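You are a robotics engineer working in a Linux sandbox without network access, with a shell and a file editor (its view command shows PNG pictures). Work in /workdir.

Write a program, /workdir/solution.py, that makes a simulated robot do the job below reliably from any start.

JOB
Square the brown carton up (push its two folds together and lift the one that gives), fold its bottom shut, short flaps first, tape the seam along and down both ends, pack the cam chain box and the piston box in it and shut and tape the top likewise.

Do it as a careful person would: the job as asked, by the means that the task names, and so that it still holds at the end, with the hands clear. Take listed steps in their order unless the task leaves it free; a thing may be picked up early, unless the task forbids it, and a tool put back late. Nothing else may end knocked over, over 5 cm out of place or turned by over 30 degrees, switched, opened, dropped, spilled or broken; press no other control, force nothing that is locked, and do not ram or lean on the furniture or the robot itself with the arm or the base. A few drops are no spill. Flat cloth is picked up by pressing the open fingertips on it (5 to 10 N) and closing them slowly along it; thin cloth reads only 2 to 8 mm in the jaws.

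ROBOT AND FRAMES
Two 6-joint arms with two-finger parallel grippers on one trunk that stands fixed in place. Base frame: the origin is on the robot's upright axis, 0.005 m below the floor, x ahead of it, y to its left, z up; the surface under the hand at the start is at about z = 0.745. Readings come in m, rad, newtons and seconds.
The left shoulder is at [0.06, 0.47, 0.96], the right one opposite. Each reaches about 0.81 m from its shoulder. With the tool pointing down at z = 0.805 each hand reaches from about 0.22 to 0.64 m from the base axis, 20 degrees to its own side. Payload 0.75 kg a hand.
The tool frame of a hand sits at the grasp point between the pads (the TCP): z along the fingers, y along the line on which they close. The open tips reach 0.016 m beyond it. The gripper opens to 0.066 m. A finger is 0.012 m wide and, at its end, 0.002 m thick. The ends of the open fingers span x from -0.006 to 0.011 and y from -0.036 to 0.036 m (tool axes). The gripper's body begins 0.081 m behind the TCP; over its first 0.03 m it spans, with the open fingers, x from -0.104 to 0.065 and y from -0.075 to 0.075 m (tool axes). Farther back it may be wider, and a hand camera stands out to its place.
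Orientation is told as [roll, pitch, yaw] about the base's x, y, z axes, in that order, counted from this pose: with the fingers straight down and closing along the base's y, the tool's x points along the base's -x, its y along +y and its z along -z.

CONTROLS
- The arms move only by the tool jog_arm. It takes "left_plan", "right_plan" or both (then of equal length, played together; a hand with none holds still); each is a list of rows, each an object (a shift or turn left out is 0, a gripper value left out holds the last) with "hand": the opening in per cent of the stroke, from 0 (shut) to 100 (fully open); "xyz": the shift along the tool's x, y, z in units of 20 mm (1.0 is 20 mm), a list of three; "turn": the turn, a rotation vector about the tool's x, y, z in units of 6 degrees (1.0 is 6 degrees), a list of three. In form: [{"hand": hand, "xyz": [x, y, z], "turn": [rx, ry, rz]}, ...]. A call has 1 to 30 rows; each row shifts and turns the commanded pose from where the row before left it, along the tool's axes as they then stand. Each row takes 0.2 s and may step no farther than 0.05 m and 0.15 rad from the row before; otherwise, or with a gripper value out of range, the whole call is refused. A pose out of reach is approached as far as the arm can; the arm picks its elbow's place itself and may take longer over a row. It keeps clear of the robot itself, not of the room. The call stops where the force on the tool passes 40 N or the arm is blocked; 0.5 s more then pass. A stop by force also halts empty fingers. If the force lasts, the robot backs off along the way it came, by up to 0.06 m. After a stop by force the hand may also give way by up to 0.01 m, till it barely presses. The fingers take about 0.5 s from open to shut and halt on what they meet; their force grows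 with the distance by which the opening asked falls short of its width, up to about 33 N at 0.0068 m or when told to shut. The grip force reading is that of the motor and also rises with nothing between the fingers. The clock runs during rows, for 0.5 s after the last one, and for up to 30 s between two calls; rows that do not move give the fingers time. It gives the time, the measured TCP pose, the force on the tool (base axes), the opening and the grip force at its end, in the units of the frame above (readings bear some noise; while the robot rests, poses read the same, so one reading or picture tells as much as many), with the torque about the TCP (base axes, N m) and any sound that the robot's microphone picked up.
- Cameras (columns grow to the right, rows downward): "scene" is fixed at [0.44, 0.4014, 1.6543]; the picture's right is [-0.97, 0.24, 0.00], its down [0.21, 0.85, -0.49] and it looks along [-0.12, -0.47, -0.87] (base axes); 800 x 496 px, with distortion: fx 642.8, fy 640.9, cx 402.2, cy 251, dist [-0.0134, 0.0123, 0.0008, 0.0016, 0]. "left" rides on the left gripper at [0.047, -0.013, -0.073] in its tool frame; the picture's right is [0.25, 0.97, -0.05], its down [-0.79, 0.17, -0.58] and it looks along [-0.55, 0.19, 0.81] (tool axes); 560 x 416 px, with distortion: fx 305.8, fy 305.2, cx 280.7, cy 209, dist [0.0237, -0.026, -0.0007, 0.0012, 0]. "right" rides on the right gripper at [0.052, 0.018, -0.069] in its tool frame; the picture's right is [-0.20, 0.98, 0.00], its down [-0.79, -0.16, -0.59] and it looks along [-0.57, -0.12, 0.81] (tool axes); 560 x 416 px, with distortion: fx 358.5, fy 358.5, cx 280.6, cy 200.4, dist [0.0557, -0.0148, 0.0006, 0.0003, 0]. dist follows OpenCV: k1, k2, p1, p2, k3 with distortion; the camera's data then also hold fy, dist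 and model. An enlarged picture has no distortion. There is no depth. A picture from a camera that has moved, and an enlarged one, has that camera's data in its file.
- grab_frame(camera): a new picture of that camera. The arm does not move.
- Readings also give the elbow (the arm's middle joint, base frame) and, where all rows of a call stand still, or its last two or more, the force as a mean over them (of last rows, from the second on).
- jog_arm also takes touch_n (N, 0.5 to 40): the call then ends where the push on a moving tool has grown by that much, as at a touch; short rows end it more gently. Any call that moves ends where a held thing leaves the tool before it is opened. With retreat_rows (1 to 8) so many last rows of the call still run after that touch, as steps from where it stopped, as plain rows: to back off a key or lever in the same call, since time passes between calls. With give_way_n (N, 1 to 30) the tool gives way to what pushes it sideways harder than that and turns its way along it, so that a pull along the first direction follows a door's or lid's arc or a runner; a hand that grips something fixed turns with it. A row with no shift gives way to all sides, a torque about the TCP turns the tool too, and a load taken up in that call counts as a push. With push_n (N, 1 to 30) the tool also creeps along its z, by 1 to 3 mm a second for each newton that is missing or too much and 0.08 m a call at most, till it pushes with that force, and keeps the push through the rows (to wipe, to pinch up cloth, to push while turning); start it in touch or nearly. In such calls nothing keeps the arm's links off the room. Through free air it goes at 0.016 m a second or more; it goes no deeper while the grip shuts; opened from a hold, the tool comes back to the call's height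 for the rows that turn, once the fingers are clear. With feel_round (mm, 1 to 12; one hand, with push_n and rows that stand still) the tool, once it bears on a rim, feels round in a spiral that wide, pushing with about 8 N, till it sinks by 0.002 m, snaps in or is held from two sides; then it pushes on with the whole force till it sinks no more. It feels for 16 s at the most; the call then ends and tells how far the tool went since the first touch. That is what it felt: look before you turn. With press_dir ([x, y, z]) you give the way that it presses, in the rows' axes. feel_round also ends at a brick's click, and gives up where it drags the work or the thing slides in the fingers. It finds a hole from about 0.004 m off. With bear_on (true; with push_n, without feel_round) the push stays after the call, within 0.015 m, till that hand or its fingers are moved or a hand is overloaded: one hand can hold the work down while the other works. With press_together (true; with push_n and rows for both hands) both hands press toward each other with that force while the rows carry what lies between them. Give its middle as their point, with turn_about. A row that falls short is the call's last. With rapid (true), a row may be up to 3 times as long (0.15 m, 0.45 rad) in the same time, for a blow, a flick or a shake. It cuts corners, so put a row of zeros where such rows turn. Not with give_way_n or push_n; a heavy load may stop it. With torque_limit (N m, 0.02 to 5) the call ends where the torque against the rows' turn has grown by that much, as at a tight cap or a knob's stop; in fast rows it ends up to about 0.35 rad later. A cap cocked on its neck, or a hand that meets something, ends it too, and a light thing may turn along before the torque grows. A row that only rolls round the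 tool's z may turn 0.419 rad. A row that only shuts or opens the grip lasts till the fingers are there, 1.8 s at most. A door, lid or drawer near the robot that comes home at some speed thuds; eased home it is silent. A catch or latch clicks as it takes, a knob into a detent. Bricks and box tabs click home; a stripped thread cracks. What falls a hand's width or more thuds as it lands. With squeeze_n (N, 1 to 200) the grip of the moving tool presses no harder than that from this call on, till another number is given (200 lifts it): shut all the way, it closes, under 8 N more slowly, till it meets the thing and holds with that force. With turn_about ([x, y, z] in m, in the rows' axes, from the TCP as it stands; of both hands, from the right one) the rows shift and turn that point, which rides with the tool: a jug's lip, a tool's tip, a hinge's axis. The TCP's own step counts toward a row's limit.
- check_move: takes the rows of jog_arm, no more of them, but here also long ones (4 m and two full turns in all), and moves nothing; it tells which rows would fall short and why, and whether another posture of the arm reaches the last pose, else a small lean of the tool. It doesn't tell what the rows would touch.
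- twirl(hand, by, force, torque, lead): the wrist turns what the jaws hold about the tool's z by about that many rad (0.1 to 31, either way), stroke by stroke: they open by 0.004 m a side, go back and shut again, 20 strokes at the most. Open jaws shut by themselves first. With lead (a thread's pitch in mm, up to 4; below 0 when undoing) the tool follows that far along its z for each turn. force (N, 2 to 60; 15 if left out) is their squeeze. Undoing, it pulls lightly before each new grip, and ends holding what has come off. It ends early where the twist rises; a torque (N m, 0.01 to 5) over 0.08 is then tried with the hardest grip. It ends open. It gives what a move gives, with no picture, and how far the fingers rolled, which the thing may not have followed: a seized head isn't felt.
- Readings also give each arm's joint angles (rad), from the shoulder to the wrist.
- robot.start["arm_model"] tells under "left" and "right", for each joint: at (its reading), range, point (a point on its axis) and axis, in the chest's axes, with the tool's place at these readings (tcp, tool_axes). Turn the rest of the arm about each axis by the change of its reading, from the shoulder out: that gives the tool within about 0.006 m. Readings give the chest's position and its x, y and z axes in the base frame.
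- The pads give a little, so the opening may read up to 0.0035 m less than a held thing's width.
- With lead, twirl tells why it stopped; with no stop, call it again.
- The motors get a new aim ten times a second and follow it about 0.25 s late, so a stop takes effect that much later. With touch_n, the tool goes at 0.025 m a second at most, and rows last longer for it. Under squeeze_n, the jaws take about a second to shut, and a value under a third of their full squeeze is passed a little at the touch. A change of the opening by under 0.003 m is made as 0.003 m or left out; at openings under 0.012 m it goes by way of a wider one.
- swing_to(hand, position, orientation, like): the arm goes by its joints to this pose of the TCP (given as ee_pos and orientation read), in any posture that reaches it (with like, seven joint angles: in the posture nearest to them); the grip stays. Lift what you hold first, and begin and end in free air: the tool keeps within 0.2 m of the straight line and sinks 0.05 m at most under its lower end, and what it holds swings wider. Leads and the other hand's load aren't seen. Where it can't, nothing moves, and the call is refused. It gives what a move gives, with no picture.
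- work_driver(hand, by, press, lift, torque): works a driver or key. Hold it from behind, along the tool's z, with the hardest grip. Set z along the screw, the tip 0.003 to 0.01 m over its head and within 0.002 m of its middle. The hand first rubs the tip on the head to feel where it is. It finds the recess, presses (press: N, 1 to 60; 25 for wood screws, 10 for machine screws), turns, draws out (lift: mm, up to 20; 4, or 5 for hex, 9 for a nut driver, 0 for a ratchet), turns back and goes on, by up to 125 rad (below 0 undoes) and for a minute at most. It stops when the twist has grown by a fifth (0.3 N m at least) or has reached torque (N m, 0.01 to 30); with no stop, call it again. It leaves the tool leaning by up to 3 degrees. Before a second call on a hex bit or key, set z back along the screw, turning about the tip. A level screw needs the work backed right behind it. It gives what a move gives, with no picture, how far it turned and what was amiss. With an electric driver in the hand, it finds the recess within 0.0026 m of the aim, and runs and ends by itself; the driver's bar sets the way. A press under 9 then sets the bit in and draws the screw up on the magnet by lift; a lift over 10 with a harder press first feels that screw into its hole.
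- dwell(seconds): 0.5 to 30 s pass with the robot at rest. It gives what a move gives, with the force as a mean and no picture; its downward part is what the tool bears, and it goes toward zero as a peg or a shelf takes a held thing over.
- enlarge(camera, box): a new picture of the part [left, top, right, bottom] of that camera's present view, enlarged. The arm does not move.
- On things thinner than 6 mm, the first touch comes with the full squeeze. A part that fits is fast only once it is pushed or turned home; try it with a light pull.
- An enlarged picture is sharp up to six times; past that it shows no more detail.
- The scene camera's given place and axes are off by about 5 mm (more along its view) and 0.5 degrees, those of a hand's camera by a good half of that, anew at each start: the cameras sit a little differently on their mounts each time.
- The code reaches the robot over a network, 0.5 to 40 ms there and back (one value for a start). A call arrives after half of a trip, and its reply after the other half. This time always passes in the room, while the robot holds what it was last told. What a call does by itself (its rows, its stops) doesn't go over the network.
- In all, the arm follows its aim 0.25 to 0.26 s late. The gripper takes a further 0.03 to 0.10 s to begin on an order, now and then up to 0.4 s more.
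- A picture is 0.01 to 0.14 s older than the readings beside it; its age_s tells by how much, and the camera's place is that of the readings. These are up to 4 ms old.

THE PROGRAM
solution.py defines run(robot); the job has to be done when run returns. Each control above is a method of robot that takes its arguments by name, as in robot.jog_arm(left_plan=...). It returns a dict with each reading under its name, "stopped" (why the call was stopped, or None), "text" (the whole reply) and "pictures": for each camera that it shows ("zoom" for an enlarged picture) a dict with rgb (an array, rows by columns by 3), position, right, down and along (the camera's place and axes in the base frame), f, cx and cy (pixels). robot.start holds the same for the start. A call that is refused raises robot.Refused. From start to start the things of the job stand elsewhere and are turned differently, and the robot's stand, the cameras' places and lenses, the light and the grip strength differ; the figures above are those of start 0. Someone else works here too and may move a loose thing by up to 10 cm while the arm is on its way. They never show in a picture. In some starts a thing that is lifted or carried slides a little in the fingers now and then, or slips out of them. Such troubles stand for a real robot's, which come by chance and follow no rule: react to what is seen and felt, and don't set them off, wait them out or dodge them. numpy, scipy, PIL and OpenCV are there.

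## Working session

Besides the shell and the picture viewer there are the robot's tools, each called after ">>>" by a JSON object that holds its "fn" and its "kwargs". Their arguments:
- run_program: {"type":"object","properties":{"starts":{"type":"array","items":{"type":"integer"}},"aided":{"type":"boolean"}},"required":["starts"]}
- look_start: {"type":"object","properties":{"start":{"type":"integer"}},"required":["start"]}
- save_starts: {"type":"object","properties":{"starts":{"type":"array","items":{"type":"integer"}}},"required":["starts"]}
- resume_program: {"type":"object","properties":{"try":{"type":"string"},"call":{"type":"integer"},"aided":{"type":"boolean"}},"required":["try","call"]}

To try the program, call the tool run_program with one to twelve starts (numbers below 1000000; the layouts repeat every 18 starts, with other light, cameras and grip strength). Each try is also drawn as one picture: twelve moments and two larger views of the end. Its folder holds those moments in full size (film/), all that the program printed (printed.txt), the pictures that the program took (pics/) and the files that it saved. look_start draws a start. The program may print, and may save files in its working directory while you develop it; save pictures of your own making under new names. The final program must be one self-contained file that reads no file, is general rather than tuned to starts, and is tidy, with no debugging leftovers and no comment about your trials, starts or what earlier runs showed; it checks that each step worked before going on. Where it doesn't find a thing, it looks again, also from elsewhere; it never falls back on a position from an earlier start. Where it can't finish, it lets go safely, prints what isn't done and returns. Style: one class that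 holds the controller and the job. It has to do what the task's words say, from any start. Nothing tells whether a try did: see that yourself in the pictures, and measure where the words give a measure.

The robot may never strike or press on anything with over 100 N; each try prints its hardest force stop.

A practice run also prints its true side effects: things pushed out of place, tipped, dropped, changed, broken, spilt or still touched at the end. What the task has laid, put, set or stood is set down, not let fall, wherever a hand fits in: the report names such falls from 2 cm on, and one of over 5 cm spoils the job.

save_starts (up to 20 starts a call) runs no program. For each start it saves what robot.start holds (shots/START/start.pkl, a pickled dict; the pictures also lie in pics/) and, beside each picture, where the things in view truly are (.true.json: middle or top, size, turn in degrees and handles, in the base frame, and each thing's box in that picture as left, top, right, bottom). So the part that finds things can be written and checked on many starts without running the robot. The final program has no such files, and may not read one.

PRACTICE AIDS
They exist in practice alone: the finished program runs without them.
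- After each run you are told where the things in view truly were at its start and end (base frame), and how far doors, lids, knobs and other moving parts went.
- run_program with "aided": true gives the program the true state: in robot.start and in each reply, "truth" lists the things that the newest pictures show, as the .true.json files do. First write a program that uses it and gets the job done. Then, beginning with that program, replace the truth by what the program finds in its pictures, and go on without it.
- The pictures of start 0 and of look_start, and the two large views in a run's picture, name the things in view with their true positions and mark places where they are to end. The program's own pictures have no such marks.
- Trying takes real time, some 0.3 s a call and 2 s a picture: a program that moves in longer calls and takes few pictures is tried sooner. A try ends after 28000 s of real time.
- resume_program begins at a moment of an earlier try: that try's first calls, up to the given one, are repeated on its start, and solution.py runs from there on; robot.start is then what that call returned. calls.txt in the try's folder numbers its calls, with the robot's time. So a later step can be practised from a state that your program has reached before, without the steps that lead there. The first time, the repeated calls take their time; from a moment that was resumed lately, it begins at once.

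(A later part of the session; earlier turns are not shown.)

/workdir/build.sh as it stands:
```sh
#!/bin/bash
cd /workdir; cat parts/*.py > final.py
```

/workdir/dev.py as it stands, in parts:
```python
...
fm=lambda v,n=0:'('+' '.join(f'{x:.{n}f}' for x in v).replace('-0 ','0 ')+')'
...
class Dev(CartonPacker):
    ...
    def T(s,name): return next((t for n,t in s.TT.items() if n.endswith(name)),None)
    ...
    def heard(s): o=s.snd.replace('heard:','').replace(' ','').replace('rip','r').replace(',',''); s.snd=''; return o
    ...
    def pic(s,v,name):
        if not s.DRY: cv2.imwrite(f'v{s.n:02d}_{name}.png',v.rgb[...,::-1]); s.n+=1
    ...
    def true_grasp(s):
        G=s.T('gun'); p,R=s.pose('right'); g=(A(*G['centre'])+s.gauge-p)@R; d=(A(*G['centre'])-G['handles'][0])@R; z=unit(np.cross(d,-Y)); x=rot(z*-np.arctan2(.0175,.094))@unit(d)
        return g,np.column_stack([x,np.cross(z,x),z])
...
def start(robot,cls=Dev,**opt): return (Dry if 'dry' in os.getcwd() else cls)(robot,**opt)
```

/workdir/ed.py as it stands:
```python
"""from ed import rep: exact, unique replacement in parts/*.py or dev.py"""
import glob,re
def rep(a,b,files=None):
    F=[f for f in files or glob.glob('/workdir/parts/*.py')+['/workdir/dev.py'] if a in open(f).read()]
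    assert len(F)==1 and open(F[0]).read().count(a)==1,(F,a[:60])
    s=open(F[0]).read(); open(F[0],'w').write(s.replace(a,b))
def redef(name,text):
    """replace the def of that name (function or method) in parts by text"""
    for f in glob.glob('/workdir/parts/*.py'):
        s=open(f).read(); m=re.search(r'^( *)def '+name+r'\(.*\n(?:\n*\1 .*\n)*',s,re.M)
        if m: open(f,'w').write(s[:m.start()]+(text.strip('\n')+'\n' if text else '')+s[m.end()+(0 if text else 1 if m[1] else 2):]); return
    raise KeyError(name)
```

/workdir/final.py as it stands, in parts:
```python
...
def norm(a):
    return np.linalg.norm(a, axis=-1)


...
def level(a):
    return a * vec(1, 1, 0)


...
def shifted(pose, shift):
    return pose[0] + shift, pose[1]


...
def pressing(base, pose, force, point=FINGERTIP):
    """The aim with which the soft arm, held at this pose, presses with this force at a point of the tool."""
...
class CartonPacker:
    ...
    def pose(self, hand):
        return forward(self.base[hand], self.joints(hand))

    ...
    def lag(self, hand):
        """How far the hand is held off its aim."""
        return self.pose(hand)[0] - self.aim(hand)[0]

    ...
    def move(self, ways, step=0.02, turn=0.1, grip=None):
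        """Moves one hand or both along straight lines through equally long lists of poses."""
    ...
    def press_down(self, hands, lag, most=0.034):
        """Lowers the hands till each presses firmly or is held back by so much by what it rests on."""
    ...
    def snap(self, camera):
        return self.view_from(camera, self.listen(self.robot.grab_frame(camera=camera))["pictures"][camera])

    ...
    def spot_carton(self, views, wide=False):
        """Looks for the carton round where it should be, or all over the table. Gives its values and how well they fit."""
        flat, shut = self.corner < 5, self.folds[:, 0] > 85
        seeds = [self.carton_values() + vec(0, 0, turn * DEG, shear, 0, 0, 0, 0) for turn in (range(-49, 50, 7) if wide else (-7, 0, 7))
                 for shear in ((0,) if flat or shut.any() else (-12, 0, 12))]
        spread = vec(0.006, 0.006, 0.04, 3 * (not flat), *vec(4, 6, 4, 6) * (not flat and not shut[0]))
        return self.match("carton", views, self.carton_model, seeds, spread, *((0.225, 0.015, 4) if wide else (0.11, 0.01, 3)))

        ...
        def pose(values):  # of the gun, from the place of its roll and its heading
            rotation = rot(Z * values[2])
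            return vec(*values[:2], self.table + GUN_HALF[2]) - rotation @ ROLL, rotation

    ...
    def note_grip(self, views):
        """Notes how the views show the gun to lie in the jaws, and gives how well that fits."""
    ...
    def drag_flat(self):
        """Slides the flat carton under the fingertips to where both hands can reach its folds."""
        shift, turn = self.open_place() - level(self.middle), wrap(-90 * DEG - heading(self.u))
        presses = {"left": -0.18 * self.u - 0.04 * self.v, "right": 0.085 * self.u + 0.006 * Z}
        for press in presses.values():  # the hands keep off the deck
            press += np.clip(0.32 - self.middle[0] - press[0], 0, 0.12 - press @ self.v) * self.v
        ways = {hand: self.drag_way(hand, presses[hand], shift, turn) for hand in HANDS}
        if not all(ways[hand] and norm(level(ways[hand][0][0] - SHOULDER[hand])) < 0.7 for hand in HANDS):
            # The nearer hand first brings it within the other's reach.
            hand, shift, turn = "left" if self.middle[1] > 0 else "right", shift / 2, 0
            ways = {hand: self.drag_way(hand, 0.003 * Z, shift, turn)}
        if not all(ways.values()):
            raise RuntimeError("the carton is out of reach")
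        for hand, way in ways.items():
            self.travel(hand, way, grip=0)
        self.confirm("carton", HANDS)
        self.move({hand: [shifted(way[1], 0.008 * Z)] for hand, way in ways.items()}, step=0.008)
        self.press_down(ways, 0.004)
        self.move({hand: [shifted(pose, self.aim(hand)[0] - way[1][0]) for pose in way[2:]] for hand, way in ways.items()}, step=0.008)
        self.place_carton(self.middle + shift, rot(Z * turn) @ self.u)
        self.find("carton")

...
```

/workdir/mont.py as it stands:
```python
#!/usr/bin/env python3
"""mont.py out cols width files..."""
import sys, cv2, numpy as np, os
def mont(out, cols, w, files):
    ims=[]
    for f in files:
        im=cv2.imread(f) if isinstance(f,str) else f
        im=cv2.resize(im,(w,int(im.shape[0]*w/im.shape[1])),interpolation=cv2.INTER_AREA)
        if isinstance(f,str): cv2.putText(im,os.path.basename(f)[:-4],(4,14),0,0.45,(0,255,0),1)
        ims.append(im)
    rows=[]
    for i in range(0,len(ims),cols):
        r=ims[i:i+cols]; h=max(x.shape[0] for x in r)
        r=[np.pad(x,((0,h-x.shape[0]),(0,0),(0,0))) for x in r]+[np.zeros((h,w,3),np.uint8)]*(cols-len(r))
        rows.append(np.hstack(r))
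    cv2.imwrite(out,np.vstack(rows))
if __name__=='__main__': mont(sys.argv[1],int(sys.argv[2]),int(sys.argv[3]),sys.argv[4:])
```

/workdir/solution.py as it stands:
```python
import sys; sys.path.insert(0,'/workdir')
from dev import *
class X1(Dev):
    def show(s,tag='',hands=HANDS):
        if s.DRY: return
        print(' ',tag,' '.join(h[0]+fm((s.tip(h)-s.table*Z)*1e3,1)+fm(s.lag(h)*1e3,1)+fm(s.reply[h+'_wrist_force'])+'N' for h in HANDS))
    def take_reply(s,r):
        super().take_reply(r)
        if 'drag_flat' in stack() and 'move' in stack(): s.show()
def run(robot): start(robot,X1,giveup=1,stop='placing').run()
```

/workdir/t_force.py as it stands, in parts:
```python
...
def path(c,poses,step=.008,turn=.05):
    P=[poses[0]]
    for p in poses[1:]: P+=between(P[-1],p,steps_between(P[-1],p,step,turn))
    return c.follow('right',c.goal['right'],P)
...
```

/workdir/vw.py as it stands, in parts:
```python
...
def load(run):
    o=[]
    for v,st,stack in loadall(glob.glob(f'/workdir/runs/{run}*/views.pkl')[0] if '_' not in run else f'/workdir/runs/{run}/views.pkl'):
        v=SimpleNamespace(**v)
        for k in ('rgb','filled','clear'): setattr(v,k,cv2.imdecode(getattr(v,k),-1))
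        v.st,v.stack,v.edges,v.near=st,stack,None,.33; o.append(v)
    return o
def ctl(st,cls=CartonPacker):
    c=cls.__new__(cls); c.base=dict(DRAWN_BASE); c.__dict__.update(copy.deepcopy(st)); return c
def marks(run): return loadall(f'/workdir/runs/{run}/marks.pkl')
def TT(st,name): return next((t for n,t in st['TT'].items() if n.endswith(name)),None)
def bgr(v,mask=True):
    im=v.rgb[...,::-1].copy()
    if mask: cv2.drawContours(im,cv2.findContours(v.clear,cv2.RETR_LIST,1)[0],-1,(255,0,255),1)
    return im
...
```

>>> {"fn": "resume_program", "kwargs": {"try": "093_start73", "call": 160, "aided": true}}

```text
start 73: the program ran to its end; ended at 340 s after 31 calls; force stops 0; side effects: none; picture: runs/094_start73/film.png
truly, at the start (base frame, m): brown carton middle [0.497, -0.258, 0.749], turned -125.0 degrees; cam chain box middle [0.376, 0.102, 0.76], turned 91.0 degrees; brown carton inside top [0.461, -0.232, 0.835], turned -125.0 degrees; piston box middle [0.536, 0.017, 0.772], turned 150.0 degrees; brown carton back bottom flap middle [0.322, -0.342, 0.758], turned to 0.0 degrees (shut 90.0, open 0.0); brown carton front bottom flap middle [0.42, -0.204, 0.749], turned to 0.0 degrees (shut 90.0, open 0.0); brown carton left bottom flap middle [0.444, -0.177, 0.755], turned to 0.0 degrees (shut 90.0, open 0.0); brown carton back wall middle [0.398, -0.397, 0.758], turned to 178.0 degrees (shut 90.0, open 0.0); brown carton left wall middle [0.517, -0.23, 0.755], turned to 2.0 degrees (shut 90.0, open 0.0); brown carton back top flap middle [0.475, -0.451, 0.758], turned to 0.0 degrees (shut 90.0, open 0.0); brown carton front top flap middle [0.573, -0.313, 0.749], turned to 0.0 degrees (shut 90.0, open 0.0); brown carton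 left top flap middle [0.591, -0.282, 0.755], turned to 0.0 degrees (shut 90.0, open 0.0)
truly, at the end (base frame, m): brown carton middle [0.499, -0.051, 0.749], turned -131.0 degrees; cam chain box middle [0.516, 0.285, 0.76], turned -177.0 degrees; brown carton inside top [0.466, -0.022, 0.835], turned -131.0 degrees; piston box middle [0.537, 0.194, 0.772], turned 174.0 degrees; brown carton left bottom flap middle [0.454, 0.034, 0.755], turned to 0.3 degrees (shut 90.0, open 0.0); brown carton left wall middle [0.522, -0.025, 0.755], turned to 2.0 degrees (shut 90.0, open 0.0); brown carton front bottom flap middle [0.429, 0.01, 0.749], turned to -0.0 degrees (shut 90.0, open 0.0); brown carton back bottom flap middle [0.317, -0.118, 0.758], turned to 0.0 degrees (shut 90.0, open 0.0); brown carton right wall middle [0.365, -0.206, 0.752], turned to 2.0 degrees (shut 90.0, open 0.0); brown carton back wall middle [0.388, -0.179, 0.758], turned to 178.0 degrees (shut 90.0, open 0.0); brown carton left top flap middle [0.59, -0.084, 0.755], turned to 0.0 degrees (shut 90.0, open 0.0); brown carton right top flap middle [0.433, -0.265, 0.752], turned to 0.0 degrees (shut 90.0, open 0.0); brown carton front top flap middle [0.57, -0.113, 0.749], turned to 0.0 degrees (shut 90.0, open 0.0); brown carton back top flap middle [0.459, -0.241, 0.758], turned to 0.0 degrees (shut 90.0, open 0.0); blue towel tub middle [0.709, 0.214, 0.779], turned -98.0 degrees; yellow towel middle [0.736, 0.207, 0.779], its own corners [[0.698, 0.215, 0.752], [0.626, 0.15, 0.77], [0.794, 0.109, 0.755], [0.82, 0.334, 0.822]], 27% lying open
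truly, parts that move: brown carton back bottom flap turns from 90 (shut) to 0 (open) degrees: 0 at the start, 0 to 0 on the way, 0 at the end; brown carton front bottom flap turns from 90 (shut) to 0 (open) degrees: 0 at the start, 0 to 0 on the way, -0 at the end; brown carton left bottom flap turns from 90 (shut) to 0 (open) degrees: 0 at the start, 0 to 0.4 on the way, 0.3 at the end; brown carton back wall turns from 90 (shut) to 0 (open) degrees: 178 at the start, 178 to 178 on the way, 178 at the end; brown carton left wall turns from 90 (shut) to 0 (open) degrees: 2 at the start, 2 to 2 on the way, 2 at the end; brown carton back top flap turns from 90 (shut) to 0 (open) degrees: 0 at the start, 0 to 0 on the way, 0 at the end; brown carton front top flap turns from 90 (shut) to 0 (open) degrees: 0 at the start, 0 to 0 on the way, 0 at the end; brown carton left top flap turns from 90 (shut) to 0 (open) degrees: 0 at the start, 0 to 0 on the way, 0 at the end
```

```bash
cd /workdir; cat runs/094_start73/log.txt | cut -c1-200
```

```text
from 093_start73
   l(520.8 -62.1 17.3)(0.8 -1.3 2.8)(-11 20 7)N r(379.7 -289.4 20.5)(1.2 -0.9 0.0)(3 3 7)N
   l(520.7 -62.4 14.1)(0.6 -1.5 1.5)(-13 20 8)N r(379.9 -289.3 18.2)(1.4 -0.8 -0.3)(3 4 7)N
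   l(520.8 -62.8 13.2)(0.8 -1.9 2.7)(-13 20 8)N r(379.9 -289.4 16.1)(1.4 -0.9 -0.3)(3 1 7)N
   l(521.2 -63.1 13.1)(1.2 -2.1 4.5)(-12 20 9)N r(379.8 -289.3 14.6)(1.3 -0.7 0.2)(3 0 9)N
   l(521.7 -63.9 13.0)(1.6 -2.9 6.5)(-10 16 8)N r(380.6 -289.0 14.6)(2.1 -0.5 2.2)(1 1 14)N
   l(522.3 -64.6 13.5)(2.2 -3.5 8.9)(-6 10 8)N r(380.7 -289.0 14.5)(2.2 -0.5 2.1)(0 2 15)N
   l(375.6 96.8 6.3)(20.6 -8.2 -58.2)(7 -10 -10)N r(390.9 -170.0 13.4)(-4.2 -9.9 -59.0)(-11 -13 6)N
   l(354.6 105.6 65.4)(-0.3 0.7 0.9)(4 -9 -9)N r(395.2 -160.1 72.0)(0.2 -0.0 -0.4)(-2 -3 -9)N
MARK placing @339.5@   car78 car86(-13 55 0 -16) car84 car21 car88(-7 110 0 -21) car88(-2 0 0 0)  
```

```bash
cd /workdir; python3 - <<'E'
from ed import *
rep('''        if not all(ways[hand] and norm(level(ways[hand][0][0] - SHOULDER[hand])) < 0.7 for hand in HANDS):
            # The nearer hand first brings it within the other's reach.
            hand, shift, turn = "left" if self.middle[1] > 0 else "right", shift / 2, 0
''','''        reach = 0.68 if norm(shift) > 0.05 else 0.72
        if not all(ways[hand] and norm(level(ways[hand][0][0] - SHOULDER[hand])) < reach for hand in HANDS):
            # The nearer hand first brings it within the other's reach.
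            hand, shift, turn = "left" if self.middle[1] > 0 else "right", 0.6 * shift, 0
''')
rep('''        self.press_down(ways, 0.004)
        self.move({hand: [shifted(pose, self.aim(hand)[0] - way[1][0]) for pose in way[2:]] for hand, way in ways.items()}, step=0.008)
''','''        self.press_down(ways, 0.003)
        for hand, way in ways.items():
            felt = (self.pose(hand)[0] - way[1][0]) * Z
            way[:-1] = [pressing(self.base[hand], shifted(pose, felt), -6 * Z) for pose in way[1:-1]]
        self.move(ways, step=0.008)
''')
rep("range(-49, 50, 7) if wide","range(-84, 85, 7) if wide")
E
sed -i "s/stop='placing'/stop='open_folds'/" solution.py;  grep " 254.5 s" runs/093_start73/calls.txt; python3 dry.py 093_start73:$(grep " 254.5 s dwell" runs/093_start73/calls.txt | cut -d' ' -f1) 093 087 086| grep -o "^[^ ]* [a-zA-Z]*\|placing[^;]*" | tr '\n' ' '
```

```text
142 254.5 s dwell
093_start73 ok 093_start70 ok 093_start71 ok 093_start72 ok 093_start73 ok 093_start74 ok 093_start75 ok 093_start76 ok 093_start77 ok 093_start78 ok 093_start79 ok 093_start83 ok 093_start84 ok 087_start54 ok 087_start56 ok 087_start57 ok 087_start58 ok 087_start59 ok 087_start60 ok 087_start61 ok 087_start62 ok 087_start63 ok 087_start64 ok 087_start67 ok 087_start69 ok 086_start39 ok 086_start40 ok 086_start42 ok 086_start43 ok 086_start45 ok 086_start47 ok 086_start48 ok 086_start50 ok 086_start52 ok 086_start53 ok 086_start55 ok 086_start8 ok 
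```

>>> {"fn": "resume_program", "kwargs": {"try": "093_start73", "call": 142, "aided": true}}

```text
start 73: the program ran to its end; ended at 374 s after 75 calls; force stops 0; side effects: parts carton right is still touched; parts carton back is still touched; parts carton left is still touched; picture: runs/095_start73/film.png
truly, at the start (base frame, m): brown carton middle [0.497, -0.258, 0.749], turned -125.0 degrees; cam chain box middle [0.376, 0.102, 0.76], turned 91.0 degrees; brown carton inside top [0.461, -0.232, 0.835], turned -125.0 degrees; piston box middle [0.536, 0.017, 0.772], turned 150.0 degrees; brown carton back bottom flap middle [0.322, -0.342, 0.758], turned to 0.0 degrees (shut 90.0, open 0.0); brown carton front bottom flap middle [0.42, -0.204, 0.749], turned to 0.0 degrees (shut 90.0, open 0.0); brown carton left bottom flap middle [0.444, -0.177, 0.755], turned to 0.0 degrees (shut 90.0, open 0.0); brown carton back wall middle [0.398, -0.397, 0.758], turned to 178.0 degrees (shut 90.0, open 0.0); brown carton left wall middle [0.517, -0.23, 0.755], turned to 2.0 degrees (shut 90.0, open 0.0); brown carton back top flap middle [0.475, -0.451, 0.758], turned to 0.0 degrees (shut 90.0, open 0.0); brown carton front top flap middle [0.573, -0.313, 0.749], turned to 0.0 degrees (shut 90.0, open 0.0); brown carton left top flap middle [0.591, -0.282, 0.755], turned to 0.0 degrees (shut 90.0, open 0.0)
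truly, at the end (base frame, m): brown carton middle [0.399, 0.005, 0.75], turned -92.0 degrees; cam chain box middle [0.516, 0.285, 0.76], turned -177.0 degrees; piston box middle [0.537, 0.194, 0.772], turned 174.0 degrees; brown carton left wall middle [0.405, 0.132, 0.838], turned to 94.6 degrees (shut 90.0, open 0.0); brown carton right wall middle [0.394, -0.111, 0.835], turned to 94.6 degrees (shut 90.0, open 0.0); brown carton left top flap middle [0.495, 0.128, 0.838], turned to 0.0 degrees (shut 90.0, open 0.0); brown carton left bottom flap middle [0.315, 0.136, 0.838], turned to 0.0 degrees (shut 90.0, open 0.0); brown carton right top flap middle [0.484, -0.115, 0.835], turned to -0.0 degrees (shut 90.0, open 0.0); brown carton back wall middle [0.4, 0.017, 0.923], turned to 85.4 degrees (shut 90.0, open 0.0); brown carton right bottom flap middle [0.305, -0.107, 0.835], turned to -0.0 degrees (shut 90.0, open 0.0); brown carton back top flap middle [0.494, 0.013, 0.923], turned to 0.0 degrees (shut 90.0, open 0.0); brown carton front top flap middle [0.493, 0.001, 0.75], turned to 0.0 degrees (shut 90.0, open 0.0); brown carton back bottom flap middle [0.306, 0.021, 0.923], turned to 0.0 degrees (shut 90.0, open 0.0); brown carton front bottom flap middle [0.306, 0.009, 0.75], turned to 0.1 degrees (shut 90.0, open 0.0); blue towel tub middle [0.709, 0.214, 0.779], turned -98.0 degrees; yellow towel middle [0.736, 0.207, 0.779], its own corners [[0.698, 0.215, 0.752], [0.626, 0.15, 0.77], [0.794, 0.109, 0.755], [0.82, 0.334, 0.822]], 27% lying open
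truly, parts that move: brown carton back bottom flap turns from 90 (shut) to 0 (open) degrees: 0 at the start, 0 to 0 on the way, 0 at the end; brown carton front bottom flap turns from 90 (shut) to 0 (open) degrees: 0 at the start, 0 to 0.1 on the way, 0.1 at the end; brown carton left bottom flap turns from 90 (shut) to 0 (open) degrees: 0 at the start, 0 to 0 on the way, 0 at the end; brown carton back wall turns from 90 (shut) to 0 (open) degrees: 178 at the start, 85.4 to 178 on the way, 85.4 at the end; brown carton left wall turns from 90 (shut) to 0 (open) degrees: 2 at the start, 2 to 94.6 on the way, 94.6 at the end; brown carton back top flap turns from 90 (shut) to 0 (open) degrees: 0 at the start, 0 to 0 on the way, 0 at the end; brown carton front top flap turns from 90 (shut) to 0 (open) degrees: 0 at the start, 0 to 0 on the way, 0 at the end; brown carton left top flap turns from 90 (shut) to 0 (open) degrees: 0 at the start, 0 to 0 on the way, 0 at the end
```

```bash
cd /workdir; cat runs/095_start73/log.txt | cut -c1-200
```

```text
from 093_start73
   l(523.7 286.3 106.6)(1.7 1.2 0.3)(0 -1 -9)N r(448.8 -324.7 17.3)(-1.1 1.9 -0.2)(5 2 7)N
   l(523.7 286.3 106.6)(1.7 1.2 0.3)(0 0 -10)N r(448.4 -324.9 15.0)(-1.5 1.8 -0.5)(-2 0 8)N
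   l(523.7 286.3 106.6)(1.7 1.2 0.3)(1 -1 -9)N r(449.1 -324.5 14.9)(-0.9 2.1 1.4)(-1 -1 12)N
   l(523.7 286.3 106.6)(1.7 1.2 0.3)(0 0 -9)N r(449.6 -324.3 14.8)(-0.4 2.3 3.3)(0 1 13)N
   l(523.7 286.3 106.7)(1.7 1.2 0.4)(0 -1 -9)N r(412.4 -178.8 34.7)(-4.3 -2.9 -34.7)(-3 -3 -10)N
   l(523.7 286.3 106.7)(1.7 1.2 0.4)(0 0 -9)N r(415.8 -174.3 70.6)(-1.1 1.3 1.1)(1 1 -8)N
MARK placing @287.9@   cam57 cam65 cam82 cam81(-1 0 0 0) cam90 car79 car86(-1 1 0 0)  
   l(469.3 -6.3 14.3)(-1.1 -0.0 -0.2)(-5 5 4)N r(376.3 -258.4 20.8)(0.7 -1.4 0.3)(5 2 7)N
   l(468.9 -5.7 11.5)(-1.4 0.6 -0.9)(-12 13 5)N r(376.4 -258.6 18.5)(0.8 -1.6 0.0)(4 3 6)N
   l(469.7 -7.0 11.3)(-0.6 -0.8 0.9)(-14 14 6)N r(376.4 -258.8 16.5)(0.8 -1.8 -0.0)(4 1 7)N
   l(470.5 -8.3 11.5)(0.1 -2.0 3.0)(-10 11 8)N r(376.2 -259.0 14.9)(0.6 -2.0 0.5)(3 1 8)N
   l(470.6 -8.2 11.5)(0.2 -1.9 3.0)(-10 11 7)N r(376.2 -258.9 14.7)(0.6 -1.9 2.3)(-1 -1 13)N
   l(470.7 -8.3 11.5)(0.3 -1.9 3.0)(-10 12 8)N r(376.4 -258.9 14.5)(0.7 -2.0 4.1)(-1 0 18)N
   l(351.1 110.0 21.2)(-3.7 4.7 -45.1)(4 -4 -10)N r(390.2 -162.1 27.3)(-4.5 -1.9 -45.2)(-2 -2 -10)N
   l(353.6 103.3 68.1)(-1.3 -1.6 1.6)(-1 -2 -10)N r(394.5 -159.7 73.4)(-0.5 0.4 0.9)(0 -2 -10)N
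MARK placing @330.1@   car78 car87(-1 0 0 1)  
MARK open_folds @374.1@ w95  car88  
```

```bash
cd /workdir; python3 - <<'E'
from vw import *
import glob
for run in ['093_start71']:
    for st in marks(run):
        g=TT(st,'gun'); print(st['reply']['time_s'],g['centre'],g['yaw'],g['time'],fm(st['gun_home'][0]*1e3),end=' | ') if st['sub'][-1:] in(('put_gun_back',),('fold_long_flaps',)) or st['reply']['time_s']<200 else 0
E
grep "gun\|tape_seam" runs/093_start71/log.txt | cut -c1-420
```

```text
176.8 [0.399, -0.57, 0.759] 6.0 176.8 (404 -571 758) | 668.6 [0.399, -0.57, 0.759] 6.0 668.6 (404 -571 758) | 827.0 [0.398, -0.575, 0.759] 5.0 827.0 (404 -571 758) | 1438.4 [0.398, -0.575, 0.759] 5.0 1438.4 (404 -571 758) | 1588.3 [0.479, -0.554, 0.759] 9.0 1588.3 (404 -571 758) | MARK survey @176.8@ w2 b[0 0 0 0] t[0 0 0 0]  car66 car93(4 -1 -2 0) gun86(5 -1 -1 0) cam32 cam63 cam75 cam34 cam63 cam75(3 -1 -1 1) pis38 pis39 pis39 pis48 pis88 pis88 pis33 pis37 pis35 pis28 pis34 pis36 pis31 pis25 pis32 pis28 pis29 pis30 pis36 pis30 pis36 pis36 pis36 pis36 pis39 pis38 pis37 pis37 pis38 pis38(3 -1 -2 0) lea98 x395 z729 19s  
MARK take_gun @700.5@ t[0 0 0 2]  gun91(1 0 1 0) gun89  
MARK tape_seam @802.5@ t[0 0 0 1]  84(169 7 29) 88(135 3 -45) 87(136 0 -48) 89(136 2 -31)d1s5r 88(135 5 -33)d1s6r 87(135 3 -12)d0s5 82(133 3 22)d0s5 87(111 1 9)r 83(-146 -4 7)rrrrrrrrrr 73(-135 -9 -18)r 72(-136 -4 -34)r 74(-136 -1 -53)r 75(-142 -4 -37) snap 
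MARK put_gun_back @827.0@    
MARK take_gun @1468.9@   gun90(1 0 1 0) gun88  
MARK tape_seam @1565.2@   83(168 7 27)d-0s6 87(138 3 -46)d1s6r 85(137 1 -29)d0s6r 84(137 1 -7)d0s7r 85(131 2 26)d1s6 85(109 1 12)d0s6r 83(-150 -2 15)rrrrrrrrrrr 84(-133 3 0) 76(-137 1 -33) 76(-136 -1 -32)r 77(-136 -1 -47)r 80(-145 -2 -25) snap 
MARK put_gun_back @1588.3@   thud 
```

```bash
cd /workdir; awk '$2>1555 && $2<1600' runs/093_start71/calls.txt | tr '\n' ';'; echo; awk '$2>802 && $2<830' runs/093_start71/calls.txt | tr '\n' ';'; ls runs/093_start71/film; grep -l thud runs/08[2-9]*/log.txt runs/09*/log.txt; grep -h thud runs/08[2-9]*/log.txt runs/09*/log.txt | cut -c1-60; python3 - <<'E'
from vw import *
for st in marks('093_start71')[-5:]:
    c=ctl(st,Dev); print(st['reply']['time_s'],st['reply']['right_opening'],fm(c.gun_in_hand[0]*1e3),fm(c.true_grasp()[0]*1e3),TT(st,'gun')['time'])
E
```

```text
790 1555.9 s jog_arm;791 1556.0 s grab_frame;792 1556.0 s grab_frame;793 1556.1 s enlarge;794 1558.5 s jog_arm;795 1562.0 s jog_arm;796 1564.2 s jog_arm;797 1565.2 s dwell;798 1571.8 s jog_arm;799 1575.1 s jog_arm;800 1577.2 s jog_arm;801 1583.8 s jog_arm;802 1585.9 s jog_arm;803 1587.3 s jog_arm;804 1588.3 s dwell;805 1594.5 s jog_arm;806 1596.6 s jog_arm;807 1596.6 s grab_frame;808 1599.8 s jog_arm;
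425 802.5 s dwell;426 809.1 s jog_arm;427 813.6 s jog_arm;428 815.8 s jog_arm;429 822.3 s jog_arm;430 824.7 s jog_arm;431 826.0 s jog_arm;432 827.0 s dwell;00_0s.png
01_105s.png
02_255s.png
03_478s.png
04_665s.png
05_892s.png
06_1061s.png
07_1184s.png
08_1253s.png
09_1319s.png
10_1446s.png
11_1627s.png
runs/087_start60/log.txt
runs/087_start62/log.txt
runs/093_start71/log.txt
FAIL ['find:1082']  car6 car6 car15 car16 car14 car15 car18 
FAIL ['shut_and_tape:1704', 'put_gun_back:1593', 'travel:779
MARK put_gun_back @1588.3@   thud 
1468.9 0.0218 (48 -18 -1) (51 -17 1) 1468.9
1565.2 0.0218 (51 -16 1) (52 -17 1) 1565.2
1588.3 0.0656 (51 -16 1) (126 -17 87) 1588.3
1609.0 0.0656 (51 -16 1) (-260 256 -42) 1609.0
1627.4 0.0656 (51 -16 1) (-53 45 385) 1627.4
```

```bash
cd /workdir; cat > solution.py <<'E'
import sys; sys.path.insert(0,'/workdir')
from dev import *
class X1(Dev):
    def take_reply(s,r):
        super().take_reply(r)
        if not s.DRY:
            s.pic(s.snap('right'),'r'); s.pic(s.snap('scene'),'s')
            print(r['time_s'],r['right_opening'],r['right_grip_force'],fm(r['right_wrist_force']),fm(s.lag('right')*1e3),fm(s.true_grasp()[0]*1e3),s.T('gun')['centre'],s.heard(),r['stopped'],r['text'].splitlines()[0][:150])
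def run(robot): start(robot,X1,giveup=1,stop='put_gun_back').run()
E
python3 dry.py 093_start71:797
```

```text
093_start71 ok put_gun_back  r.right:-10
```

>>> {"fn": "resume_program", "kwargs": {"try": "093_start71", "call": 797, "aided": true}}

```text
start 71: the program ran to its end; ended at 1590 s after 21 calls; force stops 0; side effects: none; picture: runs/096_start71/film.png
truly, at the start (base frame, m): brown carton middle [0.446, -0.138, 0.732], turned -94.0 degrees; cam chain box middle [0.485, 0.074, 0.743], turned -92.0 degrees; brown carton inside top [0.402, -0.134, 0.818], turned -94.0 degrees; piston box middle [0.594, 0.092, 0.755], turned 120.0 degrees; brown carton back wall middle [0.433, -0.307, 0.742], turned to 178.0 degrees (shut 90.0, open 0.0); brown carton back bottom flap middle [0.34, -0.3, 0.742], turned to 0.0 degrees (shut 90.0, open 0.0); brown carton front bottom flap middle [0.353, -0.13, 0.732], turned to 0.0 degrees (shut 90.0, open 0.0); brown carton left wall middle [0.449, -0.103, 0.739], turned to 2.0 degrees (shut 90.0, open 0.0); brown carton left bottom flap middle [0.359, -0.096, 0.739], turned to 0.0 degrees (shut 90.0, open 0.0); brown carton back top flap middle [0.527, -0.314, 0.742], turned to 0.0 degrees (shut 90.0, open 0.0); brown carton front top flap middle [0.54, -0.145, 0.732], turned to 0.0 degrees (shut 90.0, open 0.0); brown carton left top flap middle [0.539, -0.11, 0.739], turned to 0.0 degrees (shut 90.0, open 0.0); red tape gun middle [0.399, -0.57, 0.759], turned 6.0 degrees
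truly, at the end (base frame, m): brown carton middle [0.461, -0.015, 0.782], turned -50.0 degrees; brown carton front top flap middle [0.428, -0.043, 0.833], turned to 90.3 degrees (shut 90.0, open 0.0); brown carton back top flap middle [0.365, -0.103, 0.833], turned to 90.2 degrees (shut 90.0, open 0.0); brown carton left top flap middle [0.347, -0.012, 0.827], turned to 92.9 degrees (shut 90.0, open 0.0); red tape gun middle [0.477, -0.568, 0.759], turned 4.0 degrees; brown carton left wall middle [0.318, 0.02, 0.782], turned to 87.9 degrees (shut 90.0, open 0.0); blue work t-shirt middle [0.524, -0.843, 0.776], its own corners (two of the hem, then the upper outer ends) [[0.461, -0.929, 0.732], [0.486, -0.902, 0.731], [0.541, -0.946, 0.76], [0.528, -0.942, 0.734]], the middle of its top edge [0.558, -0.791, 0.809], 12% lying open
truly, parts that move: brown carton back wall turns from 90 (shut) to 0 (open) degrees: 178 at the start, 48.4 to 178 on the way, 92.1 at the end; brown carton back bottom flap turns from 90 (shut) to 0 (open) degrees: 0 at the start, 0 to 90.3 on the way, 90 at the end; brown carton front bottom flap turns from 90 (shut) to 0 (open) degrees: 0 at the start, 0 to 90.3 on the way, 90 at the end; brown carton left wall turns from 90 (shut) to 0 (open) degrees: 2 at the start, 2 to 131.6 on the way, 87.9 at the end; brown carton left bottom flap turns from 90 (shut) to 0 (open) degrees: 0 at the start, 0 to 148.8 on the way, 89.7 at the end; brown carton back top flap turns from 90 (shut) to 0 (open) degrees: 0 at the start, -1.8 to 90.3 on the way, 90.2 at the end; brown carton front top flap turns from 90 (shut) to 0 (open) degrees: 0 at the start, 0 to 90.3 on the way, 90.3 at the end; brown carton left top flap turns from 90 (shut) to 0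 (open) degrees: 0 at the start, 0 to 152.2 on the way, 92.9 at the end
```

```bash
cd /workdir; cat runs/096_start71/log.txt | cut -c1-260
```

```text
from 093_start71
1571.8 0.0218 33.1 (4 1 -0) (66 248 211) (57 -16 -2) [0.596, -0.342, 1.182] snap None time_s: 1571.8
1575.3 0.024 32.9 (3 -1 4) (0 1 5) (129 3 11) [0.53, -0.61, 0.892] thud None time_s: 1575.3
1577.6 0.0251 33.1 (-8 6 12) (2 -2 15) (119 -45 10) [0.548, -0.65, 0.867]  None time_s: 1577.6
1584.3 0.0218 33.0 (4 -4 4) (-1 -1 1) (128 -16 3) [0.478, -0.566, 0.762]  None time_s: 1584.3
1586.8 0.0656 0.1 (-2 1 -1) (-2 -1 1) (127 -14 5) [0.477, -0.568, 0.759]  None time_s: 1586.8
1588.3 0.0656 0.1 (-2 0 -10) (-1 0 1) (122 -4 85) [0.477, -0.568, 0.759]  None time_s: 1588.3
1589.5 0.0656 0.1 (-2 0 -10) (-1 1 2) (122 -4 86) [0.477, -0.568, 0.759]  None time_s: 1589.5
MARK put_gun_back @1589.5@   83(168 7 27)d-0s6 87(138 3 -46)d1s6r 85(137 1 -29)d0s6r 84(137 1 -7)d0s7r 85(131 2 26)d1s6 85(109 1 12)d0s6r 83(-150 -2 15)rrrrrrrrrrr 84(-133 3 0) 76(-137 1 -33) 76(-136 -1 -32)r 77(-136 -1 -47)r 80(-145 -2 -25)  
```

```bash
cd /workdir; python3 - <<'E'
from vw import *
import re
V=load('096_start71')
for k in (0,2,4):
    own,sc=V[k],V[k+1]; c=ctl(own.st)
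    own.near, own.clear = 0.15, cv2.erode(own.filled // 255, np.ones((7, 7)), borderValue=0)
    t=time.time(); f=c.note_grip([own,sc]); print(own.st['reply']['time_s'],f,fm(c.gun_in_hand[0]*1e3),time.time()-t)
F=[]
for f in glob.glob('runs/08[4-7]*/log.txt')+glob.glob('runs/093*/log.txt'):
    for l in open(f):
        if l.startswith('MARK tape_seam'): F+=[int(x) for x in re.findall(r' (\d\d)\(',l)]
print(len(F),sorted(F)[:20])
mont('view/a.png',3,400,[bgr(V[i],False) for i in (0,2,3)])
E
```

```text
1571.8 0.8267426155987684 (54 -17 -2) 0.29700779914855957
1575.3 0.4045620301936028 (51 -16 1) 1.5104210376739502
1577.6 0.4916109007340683 (51 -16 1) 1.5608479976654053
984 [53, 54, 56, 56, 58, 60, 62, 63, 64, 64, 65, 65, 65, 66, 66, 66, 66, 66, 66, 67]
```

View /workdir/view/a.png

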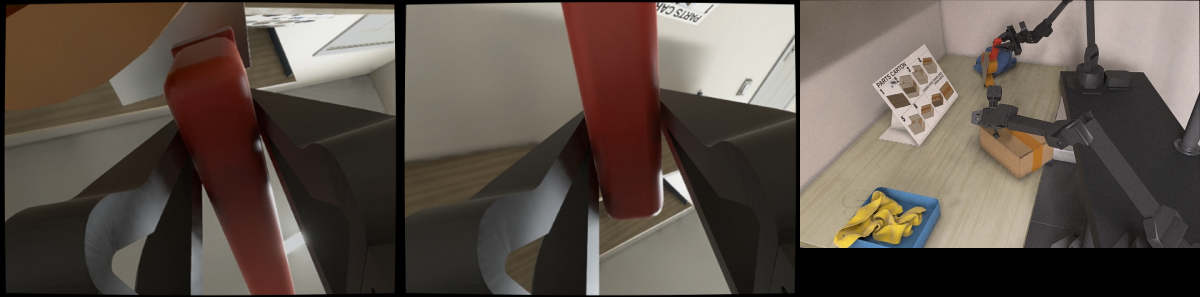

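```bash
cd /workdir; grep -n "note_grip(\[own" parts/20_vision.py; grep -c "the folds do not give" parts/30_job.py; grep -c "0.6 \* shift" parts/30_job.py; cat parts/05_pictures.py
```

```text
229:        self.note_grip([own, self.snap("left"), self.close_up(composed(self.pose("right"), self.gun_in_hand)[0], 0.19)])
1
1
# ---------------------------------------------------------------------------------- pictures
def skew(a):
    return np.cross(np.eye(3), a[..., None, :])


def project(view, points):
    """The pixels at which points appear in a view, and their depths."""
    local = (points - view.eye) @ view.axes
    depth = local[..., 2]
    return local[..., :2] / np.maximum(depth, 0.02)[..., None] * view.focal + view.centre, depth


def rays(view, pixels):
    flat = (pixels - view.centre) / view.focal
    return unit(flat @ view.axes[:, :2].T + view.axes[:, 2])


def match_features(views):
    """Points seen in three views or more: their rough places, and rows of (view, point, column, row)."""
    sift, pixels, looks = cv2.SIFT_create(2000, contrastThreshold=0.02), [], []
    for view in views:
        keys, look = sift.detectAndCompute(cv2.cvtColor(view.rgb, cv2.COLOR_RGB2GRAY), view.clear)
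        pixels.append(np.array([key.pt for key in keys]).reshape(-1, 2) - 0.25)
        looks.append(np.sqrt(look / look.sum(1, keepdims=True)) if len(keys) > 2 else np.zeros((2, 128), "f4"))
    first = np.cumsum([0, *map(len, pixels)])
    links = [np.zeros((0, 2), int)]
    for (i, a), (j, b) in itertools.combinations(enumerate(views), 2):
        pairs = np.array([(best.queryIdx, best.trainIdx) for best, second in cv2.BFMatcher().knnMatch(looks[i], looks[j], k=2)
                          if best.distance < 0.75 * second.distance], int).reshape(-1, 2)
        ray_a, ray_b, base = rays(a, pixels[i][pairs[:, 0]]), rays(b, pixels[j][pairs[:, 1]]), b.eye - a.eye
        pairs = pairs[abs(np.cross(ray_a, ray_b) @ base) < 0.02 + 0.15 * norm(base)]
        if len(pairs) >= 14:
            flat_a, flat_b = (pixels[i][pairs[:, 0]] - a.centre) / a.focal, (pixels[j][pairs[:, 1]] - b.centre) / b.focal
            agree = cv2.findEssentialMat(flat_a, flat_b, np.eye(3), cv2.RANSAC, 0.999, 0.003)[1]
            if agree is not None and agree.sum() >= 14:
                links.append(pairs[agree.ravel() > 0] + first[[i, j]])
    links = np.vstack(links)
    graph = sparse.coo_matrix((np.ones(len(links)), links.T), shape=(first[-1], first[-1]))
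    track = sparse.csgraph.connected_components(graph, directed=False)[1]
    seen_in, pixels = np.repeat(np.arange(len(views)), np.diff(first)), np.vstack(pixels)
    points, sightings = [], []
    for label in np.flatnonzero(np.bincount(track) >= 3):
        members = np.flatnonzero(track == label)
        across = np.array([np.eye(3) - np.outer(ray, ray) for ray in (rays(views[seen_in[m]], pixels[m]) for m in members)])
        if len(set(seen_in[members])) == len(members) and np.linalg.eigvalsh(across.sum(0))[0] > 0.03:
            sightings += [(seen_in[m], len(points), *pixels[m]) for m in members]
            points.append(np.linalg.solve(across.sum(0), sum(part @ views[i].eye for part, i in zip(across, seen_in[members]))))
    return np.array(points), np.array(sightings)


def edge_distances(view):
    """For each of twelve directions, how far every pixel is from an edge that runs about that way."""
    if view.edges is None:
        red, green, blue = cv2.split(np.log(view.rgb.astype("f4") + 12))
        layers = [cv2.GaussianBlur(layer, (0, 0), blur) for layer, blur in
                  (((red + green + blue) / 3, 0.8), (2.5 * (red - green), 1.2), (1.5 * (green - blue), 1.2))]
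        slopes = np.array([cv2.Sobel(layer, -1, 1, 0) + 1j * cv2.Sobel(layer, -1, 0, 1) for layer in layers]) / 8
        slope = np.sqrt((slopes ** 2).sum(0)) * 1000
        weakest = max(12, 2.5 * np.median(abs(slope[view.clear > 0])))
        found = (cv2.Canny(slope.real.astype("i2"), slope.imag.astype("i2"), weakest, 2 * weakest, L2gradient=True) > 0) & (view.clear > 0)
        view.edges = np.array([cv2.distanceTransform(np.uint8(~found | (abs(np.cos(np.angle(slope) - way)) > 0.27)), cv2.DIST_L2, 3).clip(0, 999)
                               for way in np.arange(12) * np.pi / 12], "f2")
    return view.edges


def hidden(eye, points, blocks):
    """Which points lie behind one of the blocks."""
    behind = np.zeros(len(points), bool)
    for middle, rotation, half in blocks:
        start, ray = (eye - middle) @ rotation, (points - eye) @ rotation + 1e-12
        crossings = (np.multiply.outer((-1, 1), half - 0.0003)[:, None] - start) / ray
        enters, leaves = crossings.min(0).max(1), crossings.max(0).min(1)
        behind |= (0 < enters) & (enters < np.minimum(leaves, 1))
    return behind


def lookup(layer, pixels):
    column, row = np.moveaxis(np.rint(np.clip(pixels, 0, vec(*layer.shape[1::-1]) - 1)).astype(int), -1, 0)
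    return layer[row, column]


def sighted(view, shape):
    """Which strokes of a shape show in a view, and their directions, their weights and how far they may be off."""
    middles, ends, normals = shape[0].swapaxes(0, 1)
    pixels, depth = project(view, middles)
    run = 2 * (project(view, ends)[0] - pixels)
    shown = (depth > 0.03) & (abs(((normals - middles) * unit(middles - view.eye)).sum(1)) < 1)
    shown[shown] = ~hidden(view.eye, middles[shown], shape[1])
    return shown, heading(run.T)[shown], np.minimum(norm(run), 10)[shown], np.maximum(1, view.near / depth[shown])


def edge_gap(view, pixels, way):
    """How far strokes at these pixels are from an edge that runs their way, and whether the pixels are clear."""
    column, row = np.moveaxis(np.rint(np.clip(pixels, 0, vec(*view.clear.shape[::-1]) - 1)).astype(int), -1, 0)
    return edge_distances(view)[np.rint(way * 12 / np.pi).astype(int) % 12, row, column].astype("f4"), view.clear[row, column]


def support(view, pixels, way, reach):
    """From 1 for a stroke on an edge to 0 for one that is so many pixels off, and whether its pixel is clear."""
    gap, clear = edge_gap(view, pixels, way)
    return np.maximum(1 - gap / reach, 0), clear


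def exposure(views, shape):
    """How many pixels of a shape's outline the views have in sight."""
    total = 0
    for view in views:
        shown, _, weight, _ = sighted(view, shape)
        total += weight @ lookup(view.clear, project(view, shape[0][shown, 0])[0])
    return total


def agreement(views, shape):
    """The share of a shape's outline that lies on edges in the views; it is lower where little of it shows."""
    met = seen = 0
    for view in views:
        shown, way, weight, slack = sighted(view, shape)
        near, clear = support(view, project(view, shape[0][shown, 0])[0], way, 2.2 * slack)
        met, seen = met + weight @ (clear * (near > 0)), seen + weight @ clear
    return met / (seen + 40)


def linearised(views, model, values, spread):
    """For each view: the pixels of the strokes that show, how they move with each value, and what sighted tells of them."""
    shape = model(values)
    middles = np.array([shape[0][:, 0]] + [(model(values + step) if step.any() else shape)[0][:, 0] for step in np.diag(0.1 * spread)])
    for view in views:
        shown, way, weight, slack = sighted(view, shape)
        pixels = project(view, middles[:, shown])[0]
        yield view, pixels[0], (pixels[1:] - pixels[0]) / 0.1, way, weight * lookup(view.clear, pixels[0]), slack


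def refine(views, model, values, spread):
    """The values near these with which the shape model(values) lies best on the views' edges.

    A random search finds the right edges, and least squares then settle on them.
    """
    random, spread, change = np.random.default_rng(0), vec(*spread), np.zeros(len(values))
    for scale, reach in ((1, 10), (0.5, 6), (0.25, 3.5)):
        parts = list(linearised(views, model, values + change * spread, spread))
        mean, variance = np.zeros(len(values)), np.eye(len(values)) * scale ** 2
        for _ in range(4):
            tries = random.multivariate_normal(mean, variance, 120)
            score = sum(support(view, pixels + np.tensordot(tries, slope, 1), way, reach * slack)[0] @ weight
                        for view, pixels, slope, way, weight, slack in parts) - ((change + tries) ** 2).sum(1)
            best = tries[np.argsort(-score)[:15]]
            mean, variance = best.mean(0), 0.85 * (best - mean).T @ (best - mean) / len(best) + 0.15 * variance
        change += mean
    for reach in (2, 1.5, 1.2, 1.2):
        normal, pull = np.eye(len(values)), -change
        for view, pixels, slope, way, weight, slack in linearised(views, model, values + change * spread, spread):
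            across = np.c_[-np.sin(way), np.cos(way)]
            behind, gap, ahead = edge_gap(view, pixels + np.multiply.outer((-1.5, 0, 1.5), across), way)[0]
            trust = weight / 30 / slack ** 2 / (1 + (gap / reach / slack) ** 2) ** 2
            effect = (slope * across).sum(2)
            normal, pull = normal + effect * trust @ effect.T, pull + effect @ (trust * gap * np.sign(behind - ahead))
        change += np.linalg.solve(normal, pull)
    return values + change * spread


def sweep(views, model, seeds, reach, step, count):
    """The most promising values: each seed is shifted over a grid of its first two values, x and y."""
    shifts = np.arange(-reach, reach + 1e-6, step)
    grid = np.array(list(itertools.product(shifts, shifts, [0])))
    found = []
    for seed in seeds:
        shape, score = model(seed), 0
        for view in views:
            shown, way, weight, _ = sighted(view, shape)
            few = slice(None, None, len(way) // 80 + 1)
            pixels, depth = project(view, shape[0][shown, 0][few] + grid[:, None])
            near, clear = support(view, pixels, way[few], 2 + step * view.focal[0] / np.maximum(depth, 0.2))
            score = score + (clear * (near - 0.2)) @ weight[few] * few.step
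        found += [(score[k], vec(*(seed[:2] + grid[k, :2]), *seed[2:])) for k in np.argsort(-score)[:2]]
    return [values for _, values in sorted(found, key=lambda entry: -entry[0])[:count]]


def tinted(view, colour):
    """Which pixels are strongly red or strongly blue."""
    red, green, blue = cv2.split(np.log(cv2.blur(view.rgb, (3, 3)).astype("f4") + 12))
    return (blue - red > 0.35) if colour == "blue" else (red - green > 0.5) & (red - green > green - blue + 0.3)


def colour_spots(views, colour, height):
    """The places at this height where small patches of a colour show, the plainest first."""
    grid = np.stack(np.meshgrid(np.arange(0.12, 0.8, 0.005), np.arange(-0.9, 0.6, 0.005), [height], indexing="ij"), -1)[:, :, 0]
    met = seen = 0
    for view in views:
        pixels = project(view, grid)[0]
        met, seen = met + lookup(view.clear & tinted(view, colour), pixels), seen + lookup(view.clear, pixels)
    share = met / (seen + 0.5)
    contrast = cv2.GaussianBlur(share, (0, 0), 4) - cv2.GaussianBlur(share, (0, 0), 10)
    peaks = (contrast == cv2.dilate(contrast, np.ones((13, 13)))) & (contrast > 0.05)
    return grid[peaks][np.argsort(-contrast[peaks])]


# ---------------------------------------------------------------------------------- shapes
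# A shape is a pair: short strokes along a thing's outline, and the blocks that it is made of. A stroke is three
# points: its middle, its end and the tip of a normal. The longer the normal, the more exactly edge-on the surface
# must be seen for the stroke to show; sharp edges have none.
def line(a, b, count, weight=1, normal=np.zeros(3)):
    """Strokes from a to b; a weight below 1 shortens each."""
    return np.linspace(a, b, 2 * count + 1)[1::2, None] + np.array([np.zeros(3), (b - a) * weight / count / 2, normal])


def circle(centre, radius):
    points = [centre + radius * toward(X, Y, angle) for angle in range(0, 361, 10)]
    return np.vstack([line(a, b, 1) for a, b in itertools.pairwise(points)])


def joined(*shapes):
    return np.vstack([strokes for strokes, _ in shapes]), [block for _, blocks in shapes for block in blocks]


def cylinder_shape(centre, radius, half):
    ends, outward = (centre - half * Z, centre + half * Z), [toward(X, Y, angle) for angle in range(0, 360, 10)]
    sides = [line(*ends, 8, normal=out / np.sin(5 * DEG)) + radius * out for out in outward]
    blocks = [(centre, rot(Z * angle * DEG), vec(0.96 * radius, 0.26 * radius, half)) for angle in range(0, 180, 30)]
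    return np.vstack(sides + [circle(end, radius) for end in ends]), blocks


def placed(shape, pose):
    strokes, blocks = shape
    return pose[0] + strokes @ pose[1].T, [(*composed(pose, block), block[2]) for block in blocks]


def box_shape(half, middle=np.zeros(3), rounding=0):
    strokes = []
    for axis, a, b in itertools.product(range(3), (-1, 1), (-1, 1)):
        along, first, second = np.roll(np.diag([1, a, b]), axis, 1)
        ends = [middle + (half - rounding) * (end + first + second) for end in (-along, along)]
        outward = [toward(first, second, angle) for angle in (11, 34, 56, 79)] if rounding else [np.zeros(3)]
        strokes += [line(*ends, 10, normal=out / np.sin(11.5 * DEG)) + rounding * out for out in outward]
    return np.vstack(strokes), [(middle, np.eye(3), half - 0.4 * rounding)]


CUBE = box_shape(np.ones(3))[0]


def outline(block):
    """Points along the edges of a block."""
    return block[0] + CUBE[:, 0] * block[2] @ block[1].T


@functools.cache
def gun_shape():
    span = line(vec(0.093, 0.016, 0), vec(0.128, -0.051, 0), 12)
    band = np.vstack([span - TAPE_HALF * Z, span + TAPE_HALF * Z]), [(vec(0.107, -0.011, 0), rot(-Z * 62.5 * DEG), vec(0.051, 0.0005, TAPE_HALF))]
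    corners = [vec(x, y, -0.027) for x, y in ((-0.01, 0.024), (-0.04, 0.023), (-0.04, -0.031), (0.096, -0.044), (0.135, -0.055))]
    plate = np.vstack([line(a, b, 9) for a, b in itertools.pairwise(corners)]), [(vec(0.035, -0.005, -0.028), np.eye(3), vec(0.074, 0.026, 0.001))]
    return joined(box_shape(HANDLE_HALF, HANDLE, 0.006), cylinder_shape(ROLL, ROLL_RADIUS, TAPE_HALF), band, plate,
                  cylinder_shape(ROLLER, ROLLER_RADIUS, 0.025), (circle(ROLL + TAPE_HALF * Z, HUB_RADIUS), []))


def carton_shape(corner, folds):
    """The carton with its ends along z, this angle between its walls and each end's four flaps folded by these angles."""
    across = SHORT_WALL / 2 * toward(X, Y, corner)
    corners = [a * LONG_WALL / 2 * X + b * across for a, b in ((-1, -1), (1, -1), (1, 1), (-1, 1))]
    strokes, plates = [], []
    for a, b, hinge, pair in zip(corners, corners[1:] + corners[:1], HINGES * 2, np.transpose(folds)):
        along, half = unit(b - a), norm(b - a) / 2
        out = vec(along[1], -along[0], 0)
        plates.append(((a + b + CARD * out) / 2, np.c_[along, Z, out], vec(half, hinge, CARD / 2)))
        strokes += [line(point + CARD * out - hinge * Z, point + CARD * out + hinge * Z, 8) for point in (a, b)]
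        for end, fold in zip((Z, -Z), pair):
            up, face = toward(end, -out, fold), toward(out, end, fold)
            first, last = a + hinge * end + 0.002 * along, b + hinge * end - 0.002 * along
            lip = line(first, last, 16, np.interp(fold, (75, 85), (1, 0.01 if hinge == HINGES[0] else 1)))  # tape hides a seam
            rim = np.vstack([line(first, first + FLAP * up, 7), line(last, last + FLAP * up, 7), lip + FLAP * up])
            strokes += [rim, rim + CARD * face, line(first, last, 16, np.clip(fold / 45, 0.01, 1)) + CARD * unit(face + out)]
            plates.append(((first + last + FLAP * up + CARD * face) / 2, np.c_[along, up, face], vec(half - 0.002, FLAP / 2, CARD / 2)))
    return np.vstack(strokes), plates
```

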